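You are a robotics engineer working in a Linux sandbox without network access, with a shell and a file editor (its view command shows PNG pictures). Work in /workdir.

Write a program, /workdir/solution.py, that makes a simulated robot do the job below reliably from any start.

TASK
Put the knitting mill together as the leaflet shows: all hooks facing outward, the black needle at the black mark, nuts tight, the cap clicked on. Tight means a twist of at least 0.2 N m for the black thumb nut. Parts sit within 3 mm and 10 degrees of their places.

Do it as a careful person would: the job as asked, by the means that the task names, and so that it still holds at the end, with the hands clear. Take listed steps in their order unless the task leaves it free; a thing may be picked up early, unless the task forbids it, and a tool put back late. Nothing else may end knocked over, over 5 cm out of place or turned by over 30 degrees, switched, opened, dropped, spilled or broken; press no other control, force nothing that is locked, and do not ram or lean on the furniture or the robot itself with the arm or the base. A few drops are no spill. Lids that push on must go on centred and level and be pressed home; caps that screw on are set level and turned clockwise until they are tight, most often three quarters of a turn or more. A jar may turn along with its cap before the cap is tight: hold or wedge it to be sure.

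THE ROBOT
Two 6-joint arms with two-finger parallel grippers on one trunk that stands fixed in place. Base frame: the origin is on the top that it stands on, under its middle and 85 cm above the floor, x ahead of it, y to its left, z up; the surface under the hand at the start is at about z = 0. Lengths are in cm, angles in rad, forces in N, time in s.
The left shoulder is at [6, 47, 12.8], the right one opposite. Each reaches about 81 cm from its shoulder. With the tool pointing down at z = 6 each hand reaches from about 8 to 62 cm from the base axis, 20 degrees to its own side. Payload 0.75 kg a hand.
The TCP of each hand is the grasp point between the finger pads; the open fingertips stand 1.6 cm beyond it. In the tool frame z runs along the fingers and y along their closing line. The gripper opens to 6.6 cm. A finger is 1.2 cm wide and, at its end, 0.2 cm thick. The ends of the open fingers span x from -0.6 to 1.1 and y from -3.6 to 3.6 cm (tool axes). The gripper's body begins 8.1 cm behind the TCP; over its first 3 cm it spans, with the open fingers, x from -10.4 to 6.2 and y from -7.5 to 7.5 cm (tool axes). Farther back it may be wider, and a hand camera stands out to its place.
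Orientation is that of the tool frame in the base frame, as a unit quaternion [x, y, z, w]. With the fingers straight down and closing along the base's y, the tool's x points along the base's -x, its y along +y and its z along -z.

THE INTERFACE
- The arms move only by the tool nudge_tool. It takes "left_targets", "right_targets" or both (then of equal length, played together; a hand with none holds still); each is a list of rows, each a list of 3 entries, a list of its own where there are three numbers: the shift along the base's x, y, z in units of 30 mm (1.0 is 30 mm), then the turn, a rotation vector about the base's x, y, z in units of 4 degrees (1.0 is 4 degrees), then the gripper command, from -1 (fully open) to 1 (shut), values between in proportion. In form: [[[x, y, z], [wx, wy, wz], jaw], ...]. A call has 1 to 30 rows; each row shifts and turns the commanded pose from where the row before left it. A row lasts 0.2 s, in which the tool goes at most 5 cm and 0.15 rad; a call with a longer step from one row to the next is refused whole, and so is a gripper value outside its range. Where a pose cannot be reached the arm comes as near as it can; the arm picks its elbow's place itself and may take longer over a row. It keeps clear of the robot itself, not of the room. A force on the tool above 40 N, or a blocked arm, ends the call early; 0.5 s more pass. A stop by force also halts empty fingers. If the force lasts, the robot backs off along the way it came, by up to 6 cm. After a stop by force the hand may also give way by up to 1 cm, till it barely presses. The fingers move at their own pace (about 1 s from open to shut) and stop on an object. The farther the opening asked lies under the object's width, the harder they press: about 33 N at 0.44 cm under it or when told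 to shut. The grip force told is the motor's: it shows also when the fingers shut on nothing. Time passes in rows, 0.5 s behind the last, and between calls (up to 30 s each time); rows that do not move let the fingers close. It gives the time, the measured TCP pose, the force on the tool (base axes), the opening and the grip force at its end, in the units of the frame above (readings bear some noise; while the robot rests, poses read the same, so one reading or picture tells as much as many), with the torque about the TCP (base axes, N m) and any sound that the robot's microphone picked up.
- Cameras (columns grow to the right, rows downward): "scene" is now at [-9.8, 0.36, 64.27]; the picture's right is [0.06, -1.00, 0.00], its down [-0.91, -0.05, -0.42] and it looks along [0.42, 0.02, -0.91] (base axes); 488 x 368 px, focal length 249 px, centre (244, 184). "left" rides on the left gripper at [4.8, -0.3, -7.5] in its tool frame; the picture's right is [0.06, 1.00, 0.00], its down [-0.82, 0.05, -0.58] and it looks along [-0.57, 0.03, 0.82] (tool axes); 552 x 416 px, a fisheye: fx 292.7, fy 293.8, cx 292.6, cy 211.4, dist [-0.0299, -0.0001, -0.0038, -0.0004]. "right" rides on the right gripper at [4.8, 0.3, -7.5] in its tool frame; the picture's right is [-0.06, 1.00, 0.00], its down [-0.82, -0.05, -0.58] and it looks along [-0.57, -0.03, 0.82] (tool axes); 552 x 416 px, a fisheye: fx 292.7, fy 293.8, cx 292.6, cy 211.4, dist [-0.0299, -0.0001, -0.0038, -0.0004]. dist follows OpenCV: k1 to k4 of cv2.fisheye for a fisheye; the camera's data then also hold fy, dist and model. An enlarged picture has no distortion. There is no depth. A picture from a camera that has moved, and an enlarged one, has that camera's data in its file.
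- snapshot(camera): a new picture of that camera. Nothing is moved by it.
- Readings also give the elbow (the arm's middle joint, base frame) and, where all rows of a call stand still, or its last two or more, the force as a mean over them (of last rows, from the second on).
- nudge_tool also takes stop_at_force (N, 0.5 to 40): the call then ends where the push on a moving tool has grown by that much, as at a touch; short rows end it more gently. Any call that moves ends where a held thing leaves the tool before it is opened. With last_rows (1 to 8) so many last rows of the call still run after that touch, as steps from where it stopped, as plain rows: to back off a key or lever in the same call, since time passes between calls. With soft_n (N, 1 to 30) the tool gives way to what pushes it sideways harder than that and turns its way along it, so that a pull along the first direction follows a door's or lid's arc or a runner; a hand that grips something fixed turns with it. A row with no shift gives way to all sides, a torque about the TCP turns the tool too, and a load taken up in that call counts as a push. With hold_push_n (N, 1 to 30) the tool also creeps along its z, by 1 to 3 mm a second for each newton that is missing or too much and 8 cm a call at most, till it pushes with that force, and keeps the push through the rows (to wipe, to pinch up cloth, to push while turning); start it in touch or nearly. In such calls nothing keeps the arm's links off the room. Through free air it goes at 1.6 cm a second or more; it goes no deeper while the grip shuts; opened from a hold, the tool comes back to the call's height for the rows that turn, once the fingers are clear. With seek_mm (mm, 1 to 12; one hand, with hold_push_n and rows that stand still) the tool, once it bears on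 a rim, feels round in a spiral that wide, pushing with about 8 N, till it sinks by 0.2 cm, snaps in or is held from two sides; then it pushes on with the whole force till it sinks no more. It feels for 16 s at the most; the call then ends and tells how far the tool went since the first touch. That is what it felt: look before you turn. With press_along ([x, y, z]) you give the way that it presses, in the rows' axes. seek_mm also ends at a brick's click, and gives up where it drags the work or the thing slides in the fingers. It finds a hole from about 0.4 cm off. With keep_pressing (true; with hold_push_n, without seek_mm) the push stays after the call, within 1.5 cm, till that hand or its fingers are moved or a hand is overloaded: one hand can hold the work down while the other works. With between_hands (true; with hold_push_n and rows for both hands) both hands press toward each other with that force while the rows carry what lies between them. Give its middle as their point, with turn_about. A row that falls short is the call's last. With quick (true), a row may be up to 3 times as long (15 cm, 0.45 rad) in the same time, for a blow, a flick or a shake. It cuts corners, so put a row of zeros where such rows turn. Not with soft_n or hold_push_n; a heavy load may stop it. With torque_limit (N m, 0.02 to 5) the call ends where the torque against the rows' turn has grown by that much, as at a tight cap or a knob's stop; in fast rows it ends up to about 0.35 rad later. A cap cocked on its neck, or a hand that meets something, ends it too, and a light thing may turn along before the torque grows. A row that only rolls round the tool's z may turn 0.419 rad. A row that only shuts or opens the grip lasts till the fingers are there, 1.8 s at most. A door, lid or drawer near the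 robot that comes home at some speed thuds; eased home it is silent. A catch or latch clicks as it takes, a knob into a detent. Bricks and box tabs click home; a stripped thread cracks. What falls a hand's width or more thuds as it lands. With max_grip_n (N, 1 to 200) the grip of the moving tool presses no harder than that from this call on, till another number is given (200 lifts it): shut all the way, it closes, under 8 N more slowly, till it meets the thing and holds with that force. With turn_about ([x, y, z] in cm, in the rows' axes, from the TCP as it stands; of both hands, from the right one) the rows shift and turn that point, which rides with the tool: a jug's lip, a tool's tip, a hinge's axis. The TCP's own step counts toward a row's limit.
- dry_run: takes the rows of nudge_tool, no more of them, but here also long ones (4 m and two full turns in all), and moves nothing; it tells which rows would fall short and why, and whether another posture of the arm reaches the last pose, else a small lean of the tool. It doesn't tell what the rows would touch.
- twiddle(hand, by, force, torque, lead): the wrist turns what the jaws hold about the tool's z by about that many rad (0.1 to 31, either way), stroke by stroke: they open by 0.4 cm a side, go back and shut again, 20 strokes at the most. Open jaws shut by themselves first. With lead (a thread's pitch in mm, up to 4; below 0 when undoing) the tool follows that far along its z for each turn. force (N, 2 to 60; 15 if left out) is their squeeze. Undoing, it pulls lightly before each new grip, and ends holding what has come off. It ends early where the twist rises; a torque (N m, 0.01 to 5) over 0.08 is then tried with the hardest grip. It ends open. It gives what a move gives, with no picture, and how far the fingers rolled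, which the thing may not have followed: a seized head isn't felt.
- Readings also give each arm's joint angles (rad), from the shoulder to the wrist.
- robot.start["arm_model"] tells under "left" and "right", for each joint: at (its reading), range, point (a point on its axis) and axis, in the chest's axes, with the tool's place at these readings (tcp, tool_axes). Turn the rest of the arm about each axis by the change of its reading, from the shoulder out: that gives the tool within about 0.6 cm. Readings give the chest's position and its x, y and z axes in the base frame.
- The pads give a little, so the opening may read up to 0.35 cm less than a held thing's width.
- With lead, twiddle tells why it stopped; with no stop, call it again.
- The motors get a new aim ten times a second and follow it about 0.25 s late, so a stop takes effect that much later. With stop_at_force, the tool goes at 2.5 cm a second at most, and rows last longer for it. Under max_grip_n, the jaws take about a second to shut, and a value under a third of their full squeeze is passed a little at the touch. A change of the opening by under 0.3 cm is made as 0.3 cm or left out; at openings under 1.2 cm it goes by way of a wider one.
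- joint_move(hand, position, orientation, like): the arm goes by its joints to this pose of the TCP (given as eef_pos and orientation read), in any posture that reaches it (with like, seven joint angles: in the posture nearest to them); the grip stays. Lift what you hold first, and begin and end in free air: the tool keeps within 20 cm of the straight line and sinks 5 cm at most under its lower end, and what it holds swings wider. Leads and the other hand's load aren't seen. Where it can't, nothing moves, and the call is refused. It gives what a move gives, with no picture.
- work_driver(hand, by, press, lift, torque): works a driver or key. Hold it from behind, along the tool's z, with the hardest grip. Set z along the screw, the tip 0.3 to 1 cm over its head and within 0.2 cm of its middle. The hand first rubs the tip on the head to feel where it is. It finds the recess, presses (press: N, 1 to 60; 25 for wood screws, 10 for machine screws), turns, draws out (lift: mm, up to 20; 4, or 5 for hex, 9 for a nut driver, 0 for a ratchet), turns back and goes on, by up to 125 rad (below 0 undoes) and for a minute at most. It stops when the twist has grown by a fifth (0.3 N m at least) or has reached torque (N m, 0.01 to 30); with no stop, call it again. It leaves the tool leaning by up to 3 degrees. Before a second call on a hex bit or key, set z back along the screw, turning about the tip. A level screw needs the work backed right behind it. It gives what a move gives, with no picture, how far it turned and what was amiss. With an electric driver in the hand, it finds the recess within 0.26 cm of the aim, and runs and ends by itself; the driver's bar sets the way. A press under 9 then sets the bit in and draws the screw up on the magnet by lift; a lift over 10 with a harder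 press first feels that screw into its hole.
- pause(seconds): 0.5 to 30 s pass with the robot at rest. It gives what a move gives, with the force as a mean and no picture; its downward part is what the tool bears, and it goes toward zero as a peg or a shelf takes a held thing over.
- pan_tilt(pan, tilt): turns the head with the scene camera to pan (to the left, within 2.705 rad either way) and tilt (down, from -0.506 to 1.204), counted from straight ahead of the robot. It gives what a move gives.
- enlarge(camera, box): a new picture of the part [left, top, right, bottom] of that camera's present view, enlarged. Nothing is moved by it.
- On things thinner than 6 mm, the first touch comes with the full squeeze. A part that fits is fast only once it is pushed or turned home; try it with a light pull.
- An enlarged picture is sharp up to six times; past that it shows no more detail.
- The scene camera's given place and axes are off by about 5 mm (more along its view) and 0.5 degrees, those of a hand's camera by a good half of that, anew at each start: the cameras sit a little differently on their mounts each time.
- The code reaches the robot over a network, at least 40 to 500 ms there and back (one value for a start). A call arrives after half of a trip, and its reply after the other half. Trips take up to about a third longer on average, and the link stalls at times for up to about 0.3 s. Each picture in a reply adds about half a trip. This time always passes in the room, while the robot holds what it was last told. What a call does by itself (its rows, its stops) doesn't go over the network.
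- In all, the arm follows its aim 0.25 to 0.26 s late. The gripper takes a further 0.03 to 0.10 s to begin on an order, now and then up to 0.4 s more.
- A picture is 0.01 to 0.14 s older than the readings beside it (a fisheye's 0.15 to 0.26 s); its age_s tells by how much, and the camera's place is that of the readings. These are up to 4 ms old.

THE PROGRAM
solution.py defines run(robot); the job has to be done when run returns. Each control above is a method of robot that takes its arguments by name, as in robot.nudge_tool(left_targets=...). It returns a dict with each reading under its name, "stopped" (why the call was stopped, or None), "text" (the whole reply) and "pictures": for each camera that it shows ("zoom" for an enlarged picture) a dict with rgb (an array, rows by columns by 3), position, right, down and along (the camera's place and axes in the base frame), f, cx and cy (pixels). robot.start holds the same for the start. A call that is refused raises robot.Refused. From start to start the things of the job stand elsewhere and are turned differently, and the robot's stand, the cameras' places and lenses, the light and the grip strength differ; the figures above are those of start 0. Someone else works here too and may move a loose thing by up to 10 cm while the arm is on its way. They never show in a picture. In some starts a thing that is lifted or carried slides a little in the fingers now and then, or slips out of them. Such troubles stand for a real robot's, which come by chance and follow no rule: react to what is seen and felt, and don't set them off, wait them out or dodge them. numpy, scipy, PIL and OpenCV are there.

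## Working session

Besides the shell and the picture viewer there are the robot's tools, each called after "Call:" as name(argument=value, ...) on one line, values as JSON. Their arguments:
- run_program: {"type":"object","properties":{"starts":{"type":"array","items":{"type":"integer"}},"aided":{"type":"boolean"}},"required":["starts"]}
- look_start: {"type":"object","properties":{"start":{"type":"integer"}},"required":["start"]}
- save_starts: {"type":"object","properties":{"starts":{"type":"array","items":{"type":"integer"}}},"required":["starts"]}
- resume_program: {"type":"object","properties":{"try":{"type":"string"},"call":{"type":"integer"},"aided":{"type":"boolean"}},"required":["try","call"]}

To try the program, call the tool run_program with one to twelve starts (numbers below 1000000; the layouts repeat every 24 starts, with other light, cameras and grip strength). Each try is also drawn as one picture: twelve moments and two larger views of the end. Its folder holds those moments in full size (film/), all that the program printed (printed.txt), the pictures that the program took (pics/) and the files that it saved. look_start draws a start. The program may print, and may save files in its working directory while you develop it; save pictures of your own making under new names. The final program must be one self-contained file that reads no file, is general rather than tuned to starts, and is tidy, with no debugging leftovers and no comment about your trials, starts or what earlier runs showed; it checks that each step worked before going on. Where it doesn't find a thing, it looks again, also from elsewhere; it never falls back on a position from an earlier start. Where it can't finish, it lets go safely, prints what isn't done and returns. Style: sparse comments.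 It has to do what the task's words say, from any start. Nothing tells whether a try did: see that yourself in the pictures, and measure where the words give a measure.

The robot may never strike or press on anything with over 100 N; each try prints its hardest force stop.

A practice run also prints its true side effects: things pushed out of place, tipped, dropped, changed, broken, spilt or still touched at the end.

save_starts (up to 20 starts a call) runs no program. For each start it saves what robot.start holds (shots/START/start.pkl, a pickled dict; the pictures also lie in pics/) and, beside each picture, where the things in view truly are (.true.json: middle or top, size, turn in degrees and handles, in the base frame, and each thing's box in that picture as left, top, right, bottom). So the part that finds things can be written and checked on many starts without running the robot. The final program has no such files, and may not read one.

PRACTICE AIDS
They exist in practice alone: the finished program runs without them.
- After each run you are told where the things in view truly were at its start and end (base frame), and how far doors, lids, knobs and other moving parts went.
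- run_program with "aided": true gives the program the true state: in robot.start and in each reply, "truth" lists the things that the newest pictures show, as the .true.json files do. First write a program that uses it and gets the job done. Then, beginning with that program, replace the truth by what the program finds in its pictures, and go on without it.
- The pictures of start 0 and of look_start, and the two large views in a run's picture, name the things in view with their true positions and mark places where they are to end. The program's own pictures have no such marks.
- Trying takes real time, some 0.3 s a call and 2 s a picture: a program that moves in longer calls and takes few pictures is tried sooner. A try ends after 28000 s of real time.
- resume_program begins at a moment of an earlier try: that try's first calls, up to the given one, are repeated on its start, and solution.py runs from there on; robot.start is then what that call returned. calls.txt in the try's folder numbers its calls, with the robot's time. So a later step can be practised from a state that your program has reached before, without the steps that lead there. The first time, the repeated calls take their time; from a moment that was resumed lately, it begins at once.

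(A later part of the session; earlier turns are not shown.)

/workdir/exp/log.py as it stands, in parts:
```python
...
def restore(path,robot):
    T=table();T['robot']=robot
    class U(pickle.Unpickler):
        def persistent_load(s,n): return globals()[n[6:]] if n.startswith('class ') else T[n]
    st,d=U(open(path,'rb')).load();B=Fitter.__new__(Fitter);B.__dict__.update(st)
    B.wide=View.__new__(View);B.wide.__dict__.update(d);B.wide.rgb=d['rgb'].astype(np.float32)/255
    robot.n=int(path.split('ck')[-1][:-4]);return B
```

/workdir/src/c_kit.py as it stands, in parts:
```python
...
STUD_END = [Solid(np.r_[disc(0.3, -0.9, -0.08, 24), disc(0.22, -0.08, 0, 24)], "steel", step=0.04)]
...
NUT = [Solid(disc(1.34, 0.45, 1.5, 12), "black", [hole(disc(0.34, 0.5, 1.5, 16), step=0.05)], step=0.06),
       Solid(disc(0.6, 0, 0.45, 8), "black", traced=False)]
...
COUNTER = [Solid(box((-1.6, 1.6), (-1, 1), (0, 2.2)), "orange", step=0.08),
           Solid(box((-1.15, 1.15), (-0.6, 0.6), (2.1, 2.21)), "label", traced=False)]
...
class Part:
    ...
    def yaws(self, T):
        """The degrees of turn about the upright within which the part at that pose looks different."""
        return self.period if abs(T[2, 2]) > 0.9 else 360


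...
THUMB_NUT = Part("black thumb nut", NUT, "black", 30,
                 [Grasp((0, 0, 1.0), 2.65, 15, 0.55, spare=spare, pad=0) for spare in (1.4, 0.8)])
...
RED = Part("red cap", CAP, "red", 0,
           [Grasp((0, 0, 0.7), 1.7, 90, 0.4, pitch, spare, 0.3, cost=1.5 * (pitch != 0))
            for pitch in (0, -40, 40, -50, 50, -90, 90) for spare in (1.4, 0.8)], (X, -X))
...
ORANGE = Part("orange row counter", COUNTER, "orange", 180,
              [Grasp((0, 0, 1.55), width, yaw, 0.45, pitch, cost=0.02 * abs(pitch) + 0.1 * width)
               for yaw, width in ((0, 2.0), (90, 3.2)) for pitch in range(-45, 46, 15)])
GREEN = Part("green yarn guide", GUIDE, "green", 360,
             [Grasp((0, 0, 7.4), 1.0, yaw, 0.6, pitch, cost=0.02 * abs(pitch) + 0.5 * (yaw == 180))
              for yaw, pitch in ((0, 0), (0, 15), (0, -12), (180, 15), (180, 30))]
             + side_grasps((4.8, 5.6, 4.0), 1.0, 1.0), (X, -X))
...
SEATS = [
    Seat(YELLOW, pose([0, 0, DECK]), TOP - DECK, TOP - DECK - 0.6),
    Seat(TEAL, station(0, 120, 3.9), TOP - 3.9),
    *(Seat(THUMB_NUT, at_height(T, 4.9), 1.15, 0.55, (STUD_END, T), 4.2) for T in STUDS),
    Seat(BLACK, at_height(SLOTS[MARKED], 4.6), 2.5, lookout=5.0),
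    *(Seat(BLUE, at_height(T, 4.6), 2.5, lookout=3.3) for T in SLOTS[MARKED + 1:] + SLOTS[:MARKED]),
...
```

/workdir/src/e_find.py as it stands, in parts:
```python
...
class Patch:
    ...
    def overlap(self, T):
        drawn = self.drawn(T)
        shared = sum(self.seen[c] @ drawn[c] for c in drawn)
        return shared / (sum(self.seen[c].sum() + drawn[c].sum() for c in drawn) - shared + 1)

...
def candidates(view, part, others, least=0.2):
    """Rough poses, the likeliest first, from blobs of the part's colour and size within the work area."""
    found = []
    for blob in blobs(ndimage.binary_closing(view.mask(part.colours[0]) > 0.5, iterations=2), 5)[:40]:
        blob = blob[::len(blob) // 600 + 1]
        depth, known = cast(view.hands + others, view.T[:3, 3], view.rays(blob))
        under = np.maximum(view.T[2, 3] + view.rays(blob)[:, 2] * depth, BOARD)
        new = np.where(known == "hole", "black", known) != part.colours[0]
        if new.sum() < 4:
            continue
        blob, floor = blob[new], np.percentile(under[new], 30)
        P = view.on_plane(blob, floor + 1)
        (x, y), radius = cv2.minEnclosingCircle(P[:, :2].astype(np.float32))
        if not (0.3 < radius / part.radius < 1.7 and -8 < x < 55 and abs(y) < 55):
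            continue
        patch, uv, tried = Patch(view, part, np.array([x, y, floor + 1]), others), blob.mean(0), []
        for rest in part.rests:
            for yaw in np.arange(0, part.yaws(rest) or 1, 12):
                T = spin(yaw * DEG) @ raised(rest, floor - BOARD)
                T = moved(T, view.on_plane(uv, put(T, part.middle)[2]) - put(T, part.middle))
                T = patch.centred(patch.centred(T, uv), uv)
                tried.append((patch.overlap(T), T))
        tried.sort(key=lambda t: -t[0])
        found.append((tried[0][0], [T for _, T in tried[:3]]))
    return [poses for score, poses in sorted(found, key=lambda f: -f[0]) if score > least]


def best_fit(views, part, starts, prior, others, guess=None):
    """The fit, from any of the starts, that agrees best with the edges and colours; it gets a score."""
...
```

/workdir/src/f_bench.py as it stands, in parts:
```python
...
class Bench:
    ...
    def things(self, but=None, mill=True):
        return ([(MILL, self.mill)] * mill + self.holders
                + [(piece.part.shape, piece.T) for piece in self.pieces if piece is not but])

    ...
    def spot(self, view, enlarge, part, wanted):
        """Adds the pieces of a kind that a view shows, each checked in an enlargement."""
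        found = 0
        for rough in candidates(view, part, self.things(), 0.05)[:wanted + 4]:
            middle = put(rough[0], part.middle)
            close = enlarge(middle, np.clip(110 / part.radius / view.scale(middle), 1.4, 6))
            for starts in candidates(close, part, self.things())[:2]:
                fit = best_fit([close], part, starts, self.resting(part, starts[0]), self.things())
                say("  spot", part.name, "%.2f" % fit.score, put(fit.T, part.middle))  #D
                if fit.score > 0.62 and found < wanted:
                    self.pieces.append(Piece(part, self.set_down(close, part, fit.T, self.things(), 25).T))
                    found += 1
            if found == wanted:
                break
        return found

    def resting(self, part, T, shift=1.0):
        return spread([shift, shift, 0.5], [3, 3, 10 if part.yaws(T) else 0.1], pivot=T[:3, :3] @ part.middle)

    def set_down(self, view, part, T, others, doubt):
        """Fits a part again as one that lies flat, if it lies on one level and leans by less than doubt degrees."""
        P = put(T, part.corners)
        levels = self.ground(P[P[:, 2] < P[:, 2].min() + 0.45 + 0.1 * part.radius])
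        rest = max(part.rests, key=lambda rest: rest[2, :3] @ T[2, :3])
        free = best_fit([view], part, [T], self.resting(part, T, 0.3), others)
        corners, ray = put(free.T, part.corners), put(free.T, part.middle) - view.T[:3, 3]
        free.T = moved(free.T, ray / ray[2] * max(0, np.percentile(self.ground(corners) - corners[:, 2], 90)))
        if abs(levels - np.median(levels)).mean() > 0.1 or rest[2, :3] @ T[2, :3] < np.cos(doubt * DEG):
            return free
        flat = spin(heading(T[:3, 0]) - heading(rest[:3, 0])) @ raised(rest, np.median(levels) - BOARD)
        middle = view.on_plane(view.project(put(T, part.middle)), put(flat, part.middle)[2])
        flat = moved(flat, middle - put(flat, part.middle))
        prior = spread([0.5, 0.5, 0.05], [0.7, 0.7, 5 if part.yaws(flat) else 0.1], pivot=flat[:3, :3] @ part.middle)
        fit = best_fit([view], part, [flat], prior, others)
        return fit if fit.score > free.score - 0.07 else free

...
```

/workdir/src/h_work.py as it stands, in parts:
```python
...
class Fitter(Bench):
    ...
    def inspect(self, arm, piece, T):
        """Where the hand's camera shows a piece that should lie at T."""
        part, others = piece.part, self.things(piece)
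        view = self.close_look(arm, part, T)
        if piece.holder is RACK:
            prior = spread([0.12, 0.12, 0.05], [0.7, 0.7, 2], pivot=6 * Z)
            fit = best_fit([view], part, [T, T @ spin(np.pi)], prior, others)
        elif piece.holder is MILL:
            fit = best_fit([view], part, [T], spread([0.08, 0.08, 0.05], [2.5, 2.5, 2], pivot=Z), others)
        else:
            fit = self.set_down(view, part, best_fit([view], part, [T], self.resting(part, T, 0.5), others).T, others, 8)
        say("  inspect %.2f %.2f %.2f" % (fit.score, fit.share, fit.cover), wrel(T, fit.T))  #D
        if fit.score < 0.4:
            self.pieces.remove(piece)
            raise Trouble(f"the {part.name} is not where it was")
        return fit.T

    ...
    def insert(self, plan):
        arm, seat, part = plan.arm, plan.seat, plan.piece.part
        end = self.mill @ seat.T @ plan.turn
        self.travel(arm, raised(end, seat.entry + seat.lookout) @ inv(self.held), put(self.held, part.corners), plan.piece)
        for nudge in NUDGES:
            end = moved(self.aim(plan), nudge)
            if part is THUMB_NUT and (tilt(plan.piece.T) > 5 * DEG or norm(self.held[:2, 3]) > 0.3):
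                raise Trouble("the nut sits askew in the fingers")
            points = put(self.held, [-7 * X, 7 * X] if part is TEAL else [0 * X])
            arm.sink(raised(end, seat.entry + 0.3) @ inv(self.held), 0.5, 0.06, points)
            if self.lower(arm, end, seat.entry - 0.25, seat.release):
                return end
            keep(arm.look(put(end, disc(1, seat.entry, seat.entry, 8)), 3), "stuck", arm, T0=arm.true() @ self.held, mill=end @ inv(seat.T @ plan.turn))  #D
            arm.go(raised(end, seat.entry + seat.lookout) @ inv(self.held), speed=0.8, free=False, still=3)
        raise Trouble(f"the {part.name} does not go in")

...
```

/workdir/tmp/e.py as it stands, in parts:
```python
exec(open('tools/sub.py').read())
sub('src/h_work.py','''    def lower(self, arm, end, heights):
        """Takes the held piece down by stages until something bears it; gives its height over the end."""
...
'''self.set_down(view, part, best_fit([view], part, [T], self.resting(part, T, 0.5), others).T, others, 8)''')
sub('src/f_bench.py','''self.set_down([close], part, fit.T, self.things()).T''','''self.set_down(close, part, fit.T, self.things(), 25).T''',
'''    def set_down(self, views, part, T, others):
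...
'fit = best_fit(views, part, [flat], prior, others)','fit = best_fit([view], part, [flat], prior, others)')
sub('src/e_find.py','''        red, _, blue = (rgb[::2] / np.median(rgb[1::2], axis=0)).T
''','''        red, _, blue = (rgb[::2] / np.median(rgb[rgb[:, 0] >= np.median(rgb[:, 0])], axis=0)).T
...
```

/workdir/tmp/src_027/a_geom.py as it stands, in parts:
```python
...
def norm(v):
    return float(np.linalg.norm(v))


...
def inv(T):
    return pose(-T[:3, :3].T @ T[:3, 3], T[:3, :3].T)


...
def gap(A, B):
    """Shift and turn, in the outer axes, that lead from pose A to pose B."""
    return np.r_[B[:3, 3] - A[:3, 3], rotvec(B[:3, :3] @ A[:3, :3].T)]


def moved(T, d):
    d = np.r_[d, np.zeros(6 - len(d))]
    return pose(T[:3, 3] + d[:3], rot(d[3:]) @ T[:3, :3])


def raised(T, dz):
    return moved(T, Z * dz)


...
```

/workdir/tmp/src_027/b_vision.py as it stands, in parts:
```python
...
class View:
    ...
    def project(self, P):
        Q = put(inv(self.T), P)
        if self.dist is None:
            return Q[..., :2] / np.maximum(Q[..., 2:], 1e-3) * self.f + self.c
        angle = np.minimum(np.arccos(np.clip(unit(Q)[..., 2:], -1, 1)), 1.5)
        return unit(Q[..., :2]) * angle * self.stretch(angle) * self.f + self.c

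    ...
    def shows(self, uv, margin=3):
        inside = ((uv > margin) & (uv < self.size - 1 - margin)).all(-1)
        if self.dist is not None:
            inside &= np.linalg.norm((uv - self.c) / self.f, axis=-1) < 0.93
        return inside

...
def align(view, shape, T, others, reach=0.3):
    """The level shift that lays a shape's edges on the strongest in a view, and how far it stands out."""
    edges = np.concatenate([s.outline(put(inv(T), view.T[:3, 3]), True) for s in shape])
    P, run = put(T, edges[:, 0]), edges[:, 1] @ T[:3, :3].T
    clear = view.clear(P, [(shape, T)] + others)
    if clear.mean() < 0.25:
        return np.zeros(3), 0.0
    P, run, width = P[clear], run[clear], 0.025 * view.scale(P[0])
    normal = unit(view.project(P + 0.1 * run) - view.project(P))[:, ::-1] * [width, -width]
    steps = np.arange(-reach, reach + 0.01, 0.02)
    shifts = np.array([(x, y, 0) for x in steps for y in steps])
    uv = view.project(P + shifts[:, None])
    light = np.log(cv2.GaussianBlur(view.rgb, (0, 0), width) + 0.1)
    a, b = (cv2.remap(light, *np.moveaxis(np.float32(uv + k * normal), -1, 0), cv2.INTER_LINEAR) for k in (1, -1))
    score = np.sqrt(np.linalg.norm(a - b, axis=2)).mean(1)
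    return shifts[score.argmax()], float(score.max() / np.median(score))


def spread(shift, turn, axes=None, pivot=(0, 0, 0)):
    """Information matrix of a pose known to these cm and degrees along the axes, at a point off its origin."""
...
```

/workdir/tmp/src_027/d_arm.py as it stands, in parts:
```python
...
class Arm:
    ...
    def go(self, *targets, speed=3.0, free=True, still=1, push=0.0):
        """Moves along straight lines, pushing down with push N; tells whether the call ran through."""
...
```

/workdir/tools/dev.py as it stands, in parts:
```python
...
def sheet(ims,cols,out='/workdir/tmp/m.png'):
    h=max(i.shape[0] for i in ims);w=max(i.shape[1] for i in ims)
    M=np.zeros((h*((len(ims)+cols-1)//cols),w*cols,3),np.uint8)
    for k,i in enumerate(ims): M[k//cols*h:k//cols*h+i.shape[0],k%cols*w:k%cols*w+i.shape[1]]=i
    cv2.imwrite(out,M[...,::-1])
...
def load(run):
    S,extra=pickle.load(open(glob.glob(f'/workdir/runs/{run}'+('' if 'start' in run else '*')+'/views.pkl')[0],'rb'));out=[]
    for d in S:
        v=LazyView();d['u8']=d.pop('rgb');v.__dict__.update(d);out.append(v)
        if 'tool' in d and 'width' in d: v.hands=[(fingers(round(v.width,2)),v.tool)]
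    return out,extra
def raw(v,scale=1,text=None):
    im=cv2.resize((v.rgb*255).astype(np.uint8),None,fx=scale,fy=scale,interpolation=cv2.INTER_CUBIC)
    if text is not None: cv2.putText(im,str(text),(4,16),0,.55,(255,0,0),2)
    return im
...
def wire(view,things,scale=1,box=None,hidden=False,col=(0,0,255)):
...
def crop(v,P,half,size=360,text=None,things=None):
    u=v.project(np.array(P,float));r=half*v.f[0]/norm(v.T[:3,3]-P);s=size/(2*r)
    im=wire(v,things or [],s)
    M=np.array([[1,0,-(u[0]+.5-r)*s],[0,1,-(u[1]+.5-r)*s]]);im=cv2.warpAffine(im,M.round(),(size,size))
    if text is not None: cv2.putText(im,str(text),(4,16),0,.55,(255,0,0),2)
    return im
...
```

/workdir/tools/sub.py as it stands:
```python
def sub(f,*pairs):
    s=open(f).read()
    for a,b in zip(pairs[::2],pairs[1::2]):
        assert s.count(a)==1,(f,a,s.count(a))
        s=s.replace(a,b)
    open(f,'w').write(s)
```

View /workdir/tmp/m.png

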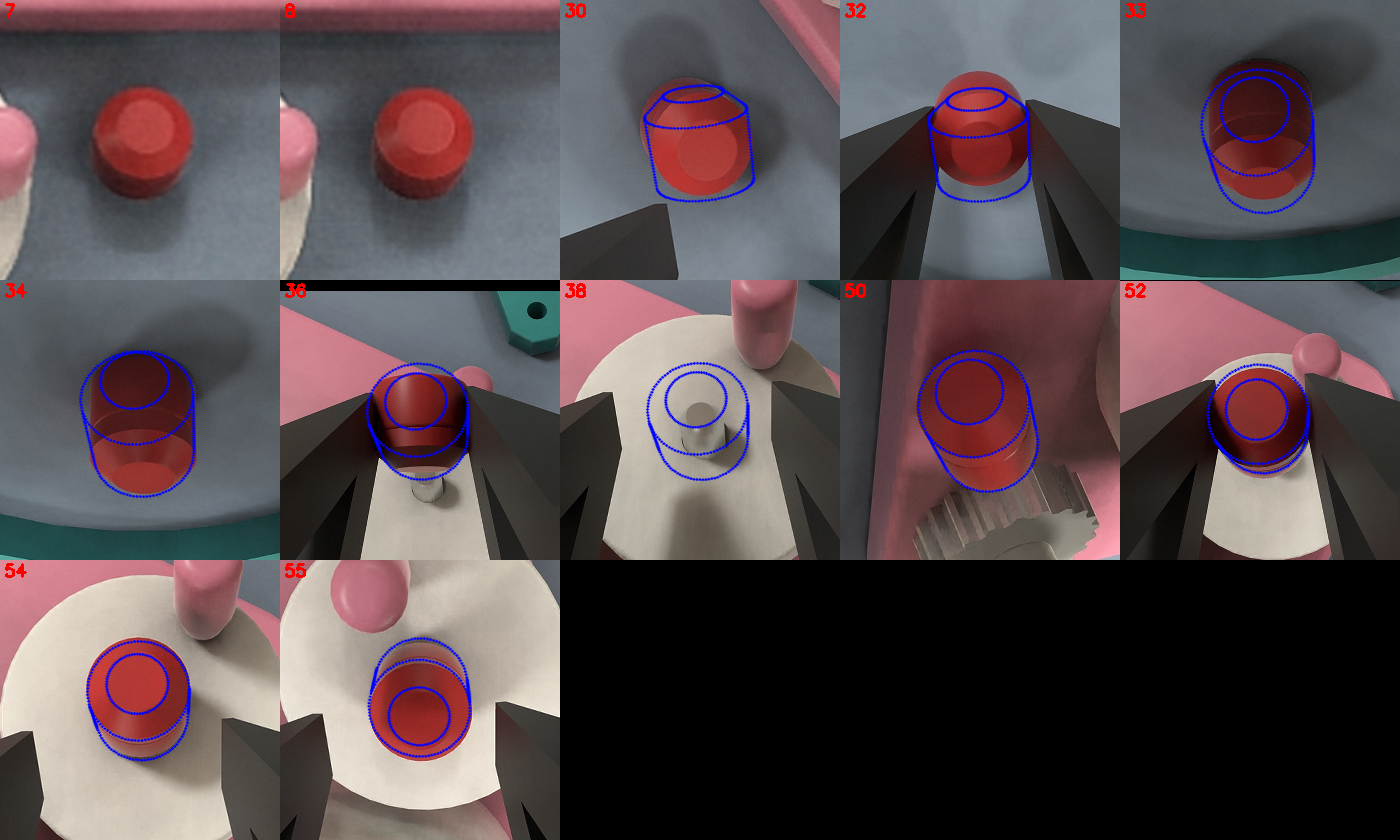

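```bash
cd /workdir && cat > tmp/ed.py <<'E'
exec(open('tools/sub.py').read())
sub('src/e_find.py',
'''        for rest in part.rests:
            for yaw in''','''        for way, rest in enumerate(part.rests):
            for yaw in''',
'''                tried.append((patch.overlap(T), T))
        tried.sort(key=lambda t: -t[0])
        found.append((tried[0][0], [T for _, T in tried[:3]]))
''','''                tried.append((patch.overlap(T), (way, yaw // 90), T))
        tried.sort(key=lambda t: -t[0])
        rivals = [T for i, (score, kind, T) in enumerate(tried)
                  if i < 3 or (score > 0.8 * tried[0][0] and all(t[1] != kind for t in tried[:i]))]
        found.append((tried[0][0], rivals))
''')
sub('src/f_bench.py',
'''                fit = best_fit([close], part, starts, self.resting(part, starts[0]), self.things())
''','''                fit = self.fit_loose(close, part, starts, self.things())
''',
'''    def resting(self, part, T, shift=1.0):
        return spread([shift, shift, 0.5], [3, 3, 10 if part.yaws(T) else 0.1], pivot=T[:3, :3] @ part.middle)
''','''    def fit_loose(self, view, part, starts, others, shift=1.0):
        def prior(T):
            return spread([shift, shift, 0.5], [3, 3, 10 if part.yaws(T) else 0.1], pivot=T[:3, :3] @ part.middle)

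        return max((best_fit([view], part, [T], prior(T), others) for T in starts), key=lambda fit: fit.score)
''',
'''        free = best_fit([view], part, [T], self.resting(part, T, 0.3), others)
''','''        free = self.fit_loose(view, part, [T], others, 0.3)
''')
sub('src/h_work.py',
'''            fit = self.set_down(view, part, best_fit([view], part, [T], self.resting(part, T, 0.5), others).T, others, 8)
''','''            fit = self.set_down(view, part, self.fit_loose(view, part, [T], others, 0.5).T, others, 8)
            for starts in candidates(view, part, others)[:1] if fit.score < 0.8 else ():
                rival = self.set_down(view, part, self.fit_loose(view, part, starts, others).T, others, 25)
                say("  rival %.2f against %.2f" % (rival.score, fit.score))  #D
                fit = rival if rival.score > max(fit.score + 0.1, 0.62) else fit
''')
E
python3 tmp/ed.py; grep -n "resting" src/*.py; cat > tmp/a.py <<'E'
exec(open('tools/dev.py').read())
exec(open('exp/log.py').read())
import time
def say(*a): print(*a)
class R:
    n=0
for run in ['029_start4','029_start7','028_start15','027_start6','027_start8','027_start1']:
    V,ex=load(run)
    ck=sorted(glob.glob(f'runs/{run}/ck*.pkl'),key=lambda f:int(f.split('ck')[-1][:-4]))[0]
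    try: B=restore(ck,R())
    except Exception as e: print(run,e);continue
    pc=[p for p in B.pieces if p.part is RED][0];B.pieces.remove(pc)
    for i,close in enumerate(V[:14]):
        if close.f[0]>900 and close.shows(close.project(pc.middle),100):
            t0=time.time()
            for starts in candidates(close,RED,B.things())[:1]:
                fit=B.fit_loose(close,RED,starts,B.things());f=B.set_down(close,RED,fit.T,B.things(),25)
                print(run,i,len(starts),'%.2f %.2f'%(fit.score,f.score),f.T[:3,3],f.T[:3,2],'%.1fs'%(time.time()-t0))
    if run=='029_start4':
        for i in (30,33,34):
            v=V[i];oth=B.things()
            for starts in candidates(v,RED,oth)[:1]:
                f=B.set_down(v,RED,B.fit_loose(v,RED,starts,oth).T,oth,25);print('  hand',i,f.score,f.T[:3,3],f.T[:3,2])
E
python3 tmp/a.py; grep -h -B3 "inspect" runs/02[57]_start*/log.txt | grep "^==\|inspect" | paste - - | awk '{n=$3" "$4; for(i=1;i<=NF;i++) if($i=="inspect") print n, $(i+1)}' | grep -v needle | sort | awk '{k=$1" "$2; a[k]=a[k]" "$3} END{for(k in a) print k":"a[k]}'
```

```text
029_start4 7 9 0.89 0.89 [14.16 -6.73  0.9 ] [-0. -0.  1.] 0.4s
029_start4 8 9 0.91 0.91 [14.16 -6.72  0.9 ] [-0. -0.  1.] 0.4s
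  hand 30 0.7700300334947221 [14.16 -6.74  0.87] [-0.    0.01  1.  ]
  hand 33 0.7618866159404305 [ 25.73 -23.01   0.85] [-0.    0.01  1.  ]
  hand 34 0.7916344464128818 [ 25.68 -22.99   0.83] [0. 0. 1.]
029_start7 8 9 0.93 0.91 [  3.56 -12.47   0.84] [ 1.   -0.07  0.  ] 0.4s
029_start7 9 9 0.93 0.91 [  3.56 -12.47   0.84] [ 1.   -0.07  0.  ] 0.4s
028_start15 Ran out of input
027_start6 9 9 0.90 0.91 [  9.56 -11.67   0.89] [-0.04  0.03  1.  ] 0.4s
027_start6 10 9 0.91 0.91 [  9.56 -11.68   0.89] [-0.03  0.03  1.  ] 0.4s
027_start8 7 9 0.94 0.90 [12.32 -9.93  0.89] [-0.01  0.    1.  ] 0.5s
027_start8 8 9 0.93 0.91 [12.33 -9.93  0.89] [-0.01  0.    1.  ] 0.4s
027_start1 7 9 0.94 0.92 [ 10.79 -10.15   0.89] [-0.01  0.    1.  ] 0.4s
027_start1 8 9 0.93 0.92 [ 10.79 -10.15   0.89] [-0.  0.  1.] 0.4s
red cap: 0.62 0.63 0.64 0.64 0.66 0.68 0.71 0.72 0.75 0.76 0.77 0.77 0.77 0.78 0.79 0.85 0.86 0.92 0.93 0.93
orange row: 0.00 0.00 0.33 0.51 0.83 0.88 0.89 0.91 0.92 0.95 0.96 0.97 0.97
white crank: 0.65 0.65 0.72 0.72 0.74 0.74 0.76 0.76 0.78 0.78 0.80 0.83
yellow gear: 0.77 0.77 0.77 0.77 0.78 0.80 0.80 0.80 0.80 0.80 0.81 0.81 0.82
teal clamp: 0.04 0.78 0.78 0.81 0.81 0.83 0.86 0.86 0.87 0.88 0.89 0.89 0.89
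green yarn: 0.00 0.31 0.72 0.77 0.77 0.78 0.78 0.80 0.81 0.82 0.86 0.87 0.89 0.90 0.90 0.91 0.92 0.92 0.94 0.96 0.97 0.97 0.98
black thumb: 0.16 0.64 0.72 0.73 0.73 0.76 0.76 0.76 0.78 0.80 0.80 0.81 0.81 0.81 0.81 0.81 0.81 0.81 0.81 0.82 0.82 0.82 0.82 0.83 0.83
```

```bash
cd /workdir && python3 - <<'E'
exec(open('tools/sub.py').read())
sub('src/h_work.py',
'''                fit = rival if rival.score > max(fit.score + 0.1, 0.62) else fit
''','''                rival.T = min((rival.T @ turn for turn in part.turns), key=lambda S: norm(gap(T, S)))
                fit = rival if rival.score > max(fit.score + 0.05, 0.62) else fit
''')
E
sed -n '/^== 3 /,/^== 4 /p' runs/027_start8/log.txt | grep "^==\|^!!\|lower\|in hand\|width\|inspect\|landmark\|mill\|stuck\|sink 0.0" | cut -c1-140 | head -60
```

```text
== 3 black thumb nut right cost 4.47 t 338.9 call 197  yaw/lean [(106, 0), (74, 0)]
  inspect 0.16 0.00 0.43 [ 0.2  0.8  0.3 -0.  -0.   0.1]
!! the black thumb nut is not where it was t 348.5 call 199 [[], []]
== 3 black thumb nut left cost 0.12 t 358.3 call 224  yaw/lean [(-75, 0), (-76, 0)]
  inspect 0.81 0.54 0.98 [-0.   0.6 -0.2  1.2  0.3  0.2]
    sink 0.0 [[1.0, -0.9, -0.0]] [ 0.2 -0.1 -0.4]
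    sink 0.0 [[0.3, -0.6, 0.5]] [-0.2 -0.2 -0. ]
  width 2.54 [ 0.5 -0.4 -0.8  0.2 -0.2 -0.3]
   mill 0.62 n 294 [-0.3  0.4 -0.   0.1  0.4 -0. ]
  in hand 0.82 0.69 [ 0.1  0.3 -0.4 -0.1 -0.4  0.4] slid 0.82 [ 0.1  0.3 -0.4 -0.1 -0.5  0.4] width 2.54
   landmark 1.89 [-1.  3.  0.]
   [75 landmark]
    sink 0.0 [[0.2, 0.4, -0.8]] [-0.1 -0.  -0.1]
   lower 0.90 [ 0.1  0.2 10.8 -0.1 -0.1  0.1] [0.6, -3.8, 13.1] []
   lower 0.55 [ 0.6 -0.8 10.8 -0.5 -0.3  0.1] [2.3, -4.2, 18.7] []
   [76 stuck]
   mill 0.65 n 300 [-0.4  0.  -0.2 -0.   0.4 -0. ]
  in hand 0.83 0.69 [ 0.1  0.3 -0.4 -0.  -0.3  0.5] slid 0.83 [ 0.1  0.3 -0.4 -0.  -0.4  0.5] width 2.54
   landmark 1.96 [-1.  3.  0.]
   [79 landmark]
    sink 0.0 [[-0.9, -0.2, -1.2]] [-0.   0.3 -0.1]
    sink 0.0 [[-1.5, -0.5, -1.9]] [ 0.1  0.1 -0.1]
    sink 0.0 [[0.8, 0.8, -1.9]] [-0.1  0.1  0. ]
    sink 0.0 [[0.3, -0.5, -0.6]] [ 0.  -0.3 -0.2]
   lower 0.90 [-0.3 -0.1 10.9 -0.2  0.1 -0.2] [0.9, -4.5, 11.3] []
   lower 0.55 [-0.  -1.  11.  -0.5 -0.1  0.2] [1.5, -4.7, 18.5] []
   [80 stuck]
   mill 0.67 n 313 [-0.2  0.2 -0.1  0.1  0.3 -0. ]
  in hand 0.83 0.70 [ 0.   0.3 -0.3  0.3 -0.3  0.8] slid 0.83 [ 0.   0.3 -0.3  0.3 -0.3  0.8] width 2.54
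   landmark 1.81 [-1.  3.  0.]
   [83 landmark]
    sink 0.0 [[0.5, 0.0, 0.6]] [-0.2  0.1 -0. ]
   lower 0.90 [ 0.3 -0.5 10.9 -0.1 -0.2  0. ] [1.8, -4.2, 16.5] []
   lower 0.55 [ 0.5 -1.2 10.7 -0.5 -0.4 -0. ] [0.8, -4.0, 18.6] []
   [84 stuck]
   mill 0.63 n 299 [ 0.1 -0.2  0.  -0.   0.2 -0. ]
  in hand 0.82 0.68 [ 0.   0.3 -0.2 -0.1 -0.4  0.9] slid 0.82 [ 0.   0.3 -0.2 -0.1 -0.5  0.9] width 2.54
   landmark 1.83 [-0.8  3.   0. ]
   [87 landmark]
    sink 0.0 [[0.8, -0.4, -0.9]] [-0.1 -0.1 -0. ]
    sink 0.0 [[0.3, 0.4, -2.5]] [-0.1  0.2 -0.1]
   lower 0.90 [ 0.2  0.2 10.9 -0.1 -0.1 -0.3] [2.5, -5.7, 16.5] []
   lower 0.55 [ 0.3 -0.5 10.7 -0.4 -0.2  0.1] [2.0, -2.9, 17.8] []
   [88 stuck]
   mill 0.66 n 305 [-0.2 -0.2 -0.1 -0.1  0.2 -0. ]
  in hand 0.82 0.68 [-0.1  0.3  0.1  0.4 -0.2  1.2] slid 0.82 [-0.1  0.3  0.1  0.4 -0.2  1.2] width 2.54
   landmark 1.94 [-1.  3.  0.]
   [91 landmark]
    sink 0.0 [[0.3, -0.8, -0.4]] [ 0.1 -0.1  0.2]
    sink 0.0 [[-0.2, -0.1, -0.9]] [ 0.1  0.  -0.1]
   lower 0.90 [ 0.2 -1.3 11.1 -0.2  0.  -0.1] [0.3, 0.7, 10.4] []
   lower 0.55 [ 0.2 -1.2 11.1 -0.3  0.  -0.1] [0.6, -5.4, 15.3] []
   [92 stuck]
   mill 0.64 n 300 [-0.   0.1 -0.3  0.1  0.1 -0. ]
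  in hand 0.84 0.71 [-0.1  0.3  0.1  0.4 -0.2  1.2] slid 0.84 [-0.1  0.3  0.1  0.4 -0.3  1.2] width 2.54
   landmark 1.83 [-0.8  3.   0. ]
   [95 landmark]
    sink 0.0 [[-1.0, 0.6, 0.3]] [0.1 0.1 0.2]
    sink 0.0 [[0.7, -1.4, -0.0]] [-0.  -0.1 -0.2]
    sink 0.0 [[0.4, 0.1, -0.3]] [0.  0.  0.2]
```

```bash
cd /workdir && grep -h "landmark [0-9]" runs/02[57]_start*/log.txt | awk '{$1="";print}' | tr -s ' ' | tr '\n' ';' | cut -c1-2500; cat > tmp/a.py <<'E'
exec(open('tools/dev.py').read())
V,ex=load('027_start8')
ims=[]
for i in (75,79):
    v=V[i];L=v.L
    ims.append(crop(v,L[:3,3],1.6,size=420,text=i))
    ims.append(crop(v,L[:3,3],1.6,size=420,text=i,things=[(STUD_END,L)]))
    ims.append(crop(v,L[:3,3],1.6,size=420,text=i,things=[(STUD_END,moved(L,[-.1,.3,0]))]))
sheet(ims,3)
E
python3 tmp/a.py
```

```text
 2.12 [-0.6 -0.2 0. ]; 2.00 [0. 0.8 0. ]; 1.74 [-0.8 -0.8 0. ]; 1.93 [0.4 0. 0. ]; 2.71 [-0.2 -0.4 0. ]; 3.02 [0.2 0.4 0. ]; 2.11 [-0.2 -0.6 0. ]; 1.99 [-0.2 1. 0. ]; 1.76 [-0.2 -0.6 0. ]; 1.77 [0.8 0. 0. ]; 2.95 [-0.2 0. 0. ]; 2.32 [-0.6 -0.4 0. ]; 1.91 [-0.6 -0.4 0. ]; 1.97 [0. 0.6 0. ]; 1.91 [ 0. -0.2 0. ]; 1.96 [0.6 0.2 0. ]; 0.00 [0. 0. 0.]; 3.07 [0. 0.4 0. ]; 1.91 [-0.6 -0.2 0. ]; 1.97 [0. 1. 0.]; 1.80 [ 0. -0.4 0. ]; 1.77 [0.6 0.2 0. ]; 2.40 [-0.2 -0.6 0. ]; 1.88 [0. 0.6 0. ]; 1.77 [-0.2 -0.4 0. ]; 1.95 [0.6 0.2 0. ]; 3.06 [-0.2 0. 0. ]; 3.16 [0.2 0.4 0. ]; 2.46 [-0.2 -0.6 0. ]; 2.14 [0. 1. 0.]; 1.85 [ 0. -0.2 0. ]; 1.76 [0.6 0. 0. ]; 2.33 [-0.4 -0.2 0. ]; 2.32 [0.2 0.4 0. ]; 2.34 [-0.2 -0.4 0. ]; 1.95 [0. 0.6 0. ]; 1.83 [-0.2 -0.2 0. ]; 1.86 [-0.2 -0.2 0. ]; 1.89 [-0.2 -0.2 0. ]; 1.82 [-0.2 -0.2 0. ]; 1.89 [-0.2 -0.2 0. ]; 2.05 [-0.8 -0.4 0. ]; 1.82 [0. 0.8 0. ]; 1.87 [-0.2 -0.2 0. ]; 1.78 [0.6 0.2 0. ]; 2.55 [-0.2 -0.4 0. ]; 1.97 [-0.8 -0.2 0. ]; 2.23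 [0.8 2.8 0. ]; 1.72 [0. 0.2 0. ]; 1.88 [ 0.4 -0.2 0. ]; 2.29 [-0.4 0. 0. ]; 2.79 [0. 0.4 0. ]; 2.16 [-0.4 -1. 0. ]; 1.92 [0. 0.8 0. ]; 1.77 [-0.2 -0.2 0. ]; 1.84 [0. 0. 0.]; 1.78 [-0.2 -0.4 0. ]; 1.88 [-0.2 -0.2 0. ]; 1.77 [-0.2 -0.2 0. ]; 1.78 [-0.2 -0.4 0. ]; 1.80 [-0.2 -0.2 0. ]; 1.79 [-0.2 -0.2 0. ]; 1.79 [-0.2 -0.2 0. ]; 1.82 [-0.2 -0.2 0. ]; 1.87 [-0.2 -0.2 0. ]; 1.90 [-0.2 -0.2 0. ]; 1.97 [-0.2 -0.8 0. ]; 1.89 [-1. 3. 0.]; 1.96 [-1. 3. 0.]; 1.81 [-1. 3. 0.]; 1.83 [-0.8 3. 0. ]; 1.94 [-1. 3. 0.]; 1.83 [-0.8 3. 0. ]; 1.78 [ 0.2 -0.2 0. ]; 1.90 [0.8 0. 0. ]; 1.87 [0.4 0. 0. ]; 2.48 [-0.2 0. 0. ]; 2.65 [0.2 0.4 0. ]; 1.95 [-0.6 0. 0. ]; 2.10 [0. 0.8 0. ]; 1.79 [-0.4 -0.8 0. ]; 1.77 [0.4 0. 0. ]; 2.02 [-0.2 0. 0. ]; 2.28 [0. 0.4 0. ];
```

View /workdir/tmp/m.png

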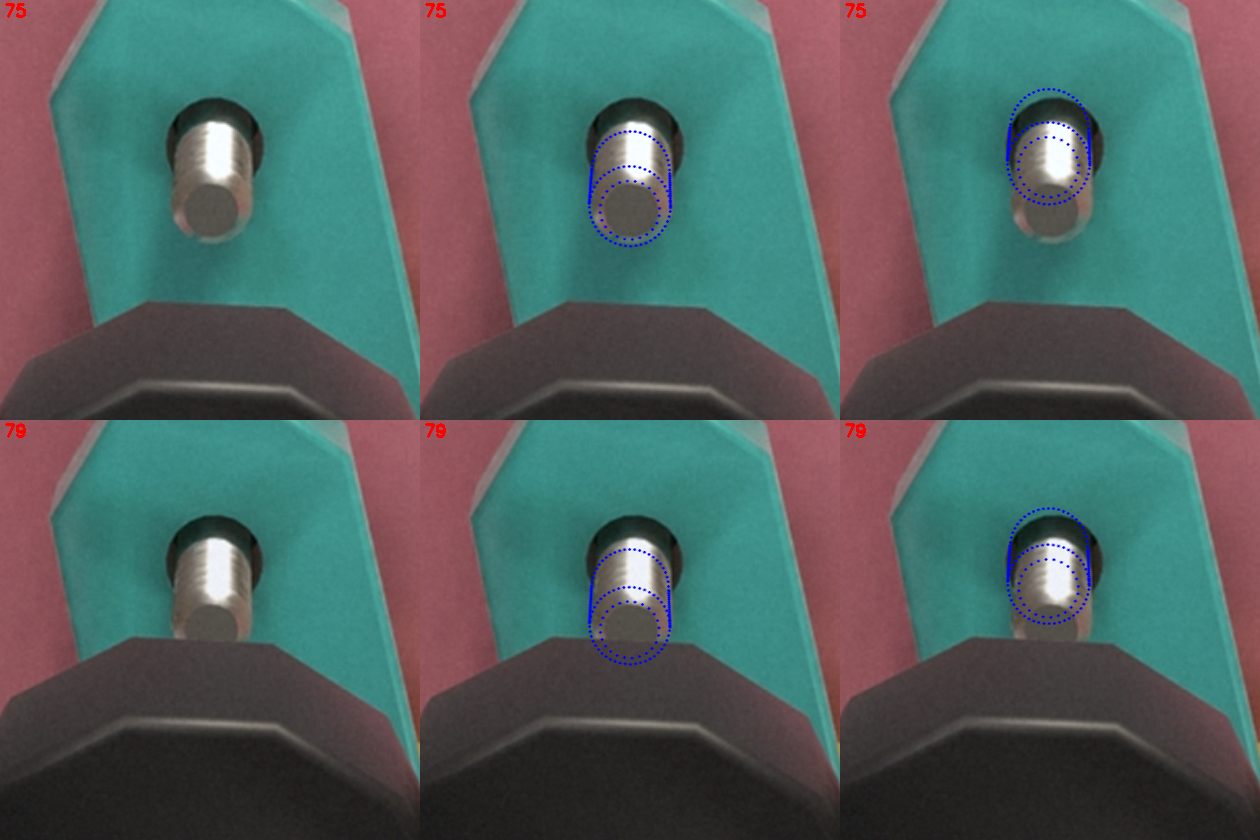

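```bash
cd /workdir && python3 - <<'E'
exec(open('tools/sub.py').read())
sub('src/b_vision.py',
'''    return shifts[score.argmax()], float(score.max() / np.median(score))
''','''    best = (score * np.exp(-(shifts ** 2).sum(1) / (1.4 * reach) ** 2)).argmax()
    return shifts[best], float(score[best] / np.median(score))
''')
sub('src/h_work.py','''arm.go(raised(end, seat.entry + seat.lookout) @ inv(self.held), speed=0.8''','''arm.go(raised(end, seat.entry + seat.lookout + 0.4) @ inv(self.held), speed=0.8''')
E
cat > tmp/a.py <<'E'
exec(open('tools/dev.py').read())
P={p.name:p for p in (THUMB_NUT,RED,ORANGE,GREEN)}
for run in ('027_start8','027_start6','027_start9','027_start1'):
    V,ex=load(run);out=[]
    for i,v in enumerate(V):
        if v.tag=='landmark':
            part=P[v.seat];shape=[s for s in SEATS if s.part is part][0].landmark[0]
            sh,c=align(v,shape,v.L,[(part.shape,v.T0)]);out.append('%s %.2f %s'%(v.seat[:3],c,(sh[:2]*10).round(1)))
    print(run,'; '.join(out))
E
python3 tmp/a.py; grep -n -B14 -A3 "not on its stud" runs/027_start9/log.txt | cut -c1-150; grep -n -B3 -A1 "counter is not where" runs/027_start6/log.txt | cut -c1-150; grep -n "orange" runs/027_start6/log.txt | cut -c1-120 | head -40
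```

```text
027_start8 bla 1.95 [-0.2 -0.2]; bla 1.84 [0.  0.6]; bla 1.87 [0.  0.8]; bla 1.75 [0.  0.6]; bla 1.79 [0.  0.8]; bla 1.84 [0.  0.8]; bla 1.78 [0.  0.8]; red 1.78 [ 0.2 -0.2]; ora 1.87 [0.6 0. ]; ora 1.87 [0.4 0. ]; gre 2.48 [-0.2  0. ]; gre 2.65 [0.2 0.4]
027_start6 bla 1.95 [-0.6  0. ]; bla 1.92 [1.  1.6]; red 1.71 [0.  0.2]; ora 1.88 [ 0.4 -0.2]; gre 2.29 [-0.4  0. ]; gre 2.79 [0.  0.4]
027_start9 bla 1.95 [-0.6  0. ]; bla 2.10 [0.  0.8]; red 1.74 [ 0.  -0.2]; ora 1.77 [0.4 0. ]; gre 2.02 [-0.2  0. ]; gre 2.28 [0.  0.4]
027_start1 bla 2.40 [-0.2 -0.6]; bla 1.88 [0.  0.6]; red 1.77 [ 0.  -0.2]; ora 1.95 [0.6 0.2]; gre 3.06 [-0.2  0. ]; gre 3.15 [0.2 0.4]
153-     fine q6 -1.361 lag 0.061 [1.  0.1 0.5] [-3.4, -7.6, 0.4] 0.27 2.61 []
154-     fine q6 -1.333 lag 0.062 [0.6 0.3 0.4] [2.9, 5.0, 0.7] 0.24 2.61 []
155-     fine q6 -1.295 lag 0.054 [0.4 0.4 0.5] [-1.8, -4.4, -0.2] 0.22 2.58 []
156-     fine q6 -1.262 lag 0.051 [0.4 0.6 0.5] [-1.7, -4.7, -0.4] 0.18 2.58 []
157-     fine q6 -1.238 lag 0.057 [0.5 0.8 0.7] [-3.6, -6.1, 0.0] 0.25 2.58 []
158-     fine q6 -1.206 lag 0.056 [0.5 0.8 0.7] [-1.4, -5.1, -1.0] 0.19 2.58 []
159-     fine q6 -1.178 lag 0.057 [0.6 0.8 0.9] [-2.2, -5.5, 0.1] 0.23 2.58 []
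160-     fine q6 -1.150 lag 0.060 [0.6 0.8 0.9] [0.7, -0.4, -0.4] 0.26 2.55 []
161-     fine q6 -1.123 lag 0.062 [0.6 1.  1. ] [1.5, 1.1, -0.4] 0.26 2.55 []
162-     fine q6 -1.093 lag 0.062 [0.7 1.2 0.9] [2.2, 0.6, 0.6] 0.32 2.55 []
163-     fine q6 -1.060 lag 0.059 [0.7 1.3 1. ] [-1.2, -3.9, 0.8] 0.3 2.52 []
164-  twist 0.24 drag 0.06
165-   [40 black thumb nut]
166-  centre 0.26 0.11 0.39 [-5.1 -0.5 -0.  -0.3  0.3  0.4] [ 0.2 -1.6]
167:!! the nut is not on its stud t 343.8 call 185 [[], []]
168-# ck seat 2 call 185
169-   [41 scene]
170-   [42 scene]
600-== 18 orange row counter left cost 0.36 t 1366.9 call 701  yaw/lean [(-100, 0), (-93, 0)]
601-   [143 orange row counter]
602-  inspect 0.00 0.00 0.00 [ 0.  -0.2 -0.4 -0.4 -0.3 -0. ]
603:!! the orange row counter is not where it was t 1382.1 call 704 [[], []]
604-# ck seat 18 call 704
--
671-== 18 orange row counter left cost 0.38 t 1430.4 call 752  yaw/lean [(-97, 0), (-93, 0)]
672-   [184 orange row counter]
673-  inspect 0.33 0.33 0.26 [-1.  -0.5 -0.1  0.1 -0.  -0.3]
674:!! the orange row counter is not where it was t 1439.2 call 754 [[], []]
675-# ck seat 18 call 754
593:  spot orange row counter 0.41 [31.16 -6.39  4.07]
594:  spot orange row counter 0.30 [24.02 -6.54  3.75]
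595:  spot orange row counter 0.22 [25.62 -7.02  3.36]
596:  spot orange row counter 0.26 [29.32 -4.67  3.56]
597:  spot orange row counter 0.37 [ 4.4  28.06  1.92]
598:  spot orange row counter 0.29 [19.   -1.39  3.54]
599:  spot orange row counter 0.77 [ 3.64 28.95  1.33]
600:== 18 orange row counter left cost 0.36 t 1366.9 call 701  yaw/lean [(-100, 0), (-93, 0)]
601:   [143 orange row counter]
603:!! the orange row counter is not where it was t 1382.1 call 704 [[], []]
670:  spot orange row counter 0.73 [-2.4  20.73  0.49]
671:== 18 orange row counter left cost 0.38 t 1430.4 call 752  yaw/lean [(-97, 0), (-93, 0)]
672:   [184 orange row counter]
674:!! the orange row counter is not where it was t 1439.2 call 754 [[], []]
742:  spot orange row counter 0.57 [-1.36 20.94  1.51]
743:  spot orange row counter 0.26 [-0.89 20.52  1.77]
744:  spot orange row counter 0.37 [30.51 -6.89  3.91]
745:  spot orange row counter 0.31 [24.63 -6.44  3.47]
746:  spot orange row counter 0.24 [25.78 -7.18  3.35]
747:  spot orange row counter 0.24 [29.47 -4.39  3.73]
748:  spot orange row counter 0.46 [-1.83 19.36  2.04]
749:  spot orange row counter 0.24 [19.06 -1.61  3.57]
750:  spot orange row counter 0.75 [-1.65 20.61  1.47]
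751:== 18 orange row counter left cost 0.38 t 1538.1 call 825  yaw/lean [(-97, 0), (-93, 0)]
752:   [226 orange row counter]
759:   [228 orange row counter]
769:   [230 orange row counter]
841:  review orange row counter 0.40 0.40 [ 2.1  0.3  1.3 -0.1  0.3 -0.2]
```

```bash
cd /workdir && sed -n 1,30p runs/027_start6/log.txt | grep -i "orange"; grep -n "^#\|^!!\|^==" runs/027_start6/log.txt | sed -n '34,44p' | cut -c1-110; cat > tmp/a.py <<'E'
exec(open('tools/dev.py').read())
V,ex=load('027_start9')
v=V[40];ims=[cv2.resize(wire(v,[(NUT,v.T0)]),(480,362))]
V,ex=load('027_start6')
for i in (143,184,226): v=V[i];ims.append(cv2.resize(wire(v,[(COUNTER,v.T0)]),(480,362)))
w=[i for i,v in enumerate(V) if v.tag=='scene' and v.f[0]<400]
print(w)
ims.append(cv2.resize(raw(V[w[1]],1,w[1]),(480,362)))
ims.append(cv2.resize(raw(V[w[-2]],1,w[-2]),(480,362)))
for i in (183,225,142): ims.append(cv2.resize(raw(V[i],1,i),(480,362)))
sheet(ims,3)
E
python3 tmp/a.py
```

```text
509:== 16 white crank wheel right cost 0.83 t 1180.2 call 590  yaw/lean [(-149, 0), (-153, 0)]
531:# ck seat 17 call 615
532:== 17 red cap right cost 0.13 t 1233.3 call 616  yaw/lean [(100, 3), (67, 0)]
560:# ck seat 18 call 644
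600:== 18 orange row counter left cost 0.36 t 1366.9 call 701  yaw/lean [(-100, 0), (-93, 0)]
603:!! the orange row counter is not where it was t 1382.1 call 704 [[], []]
604:# ck seat 18 call 704
636:# ck seat 18 call 715
671:== 18 orange row counter left cost 0.38 t 1430.4 call 752  yaw/lean [(-97, 0), (-93, 0)]
674:!! the orange row counter is not where it was t 1439.2 call 754 [[], []]
675:# ck seat 18 call 754
[0, 2, 42, 52, 144, 185, 240, 246]
```

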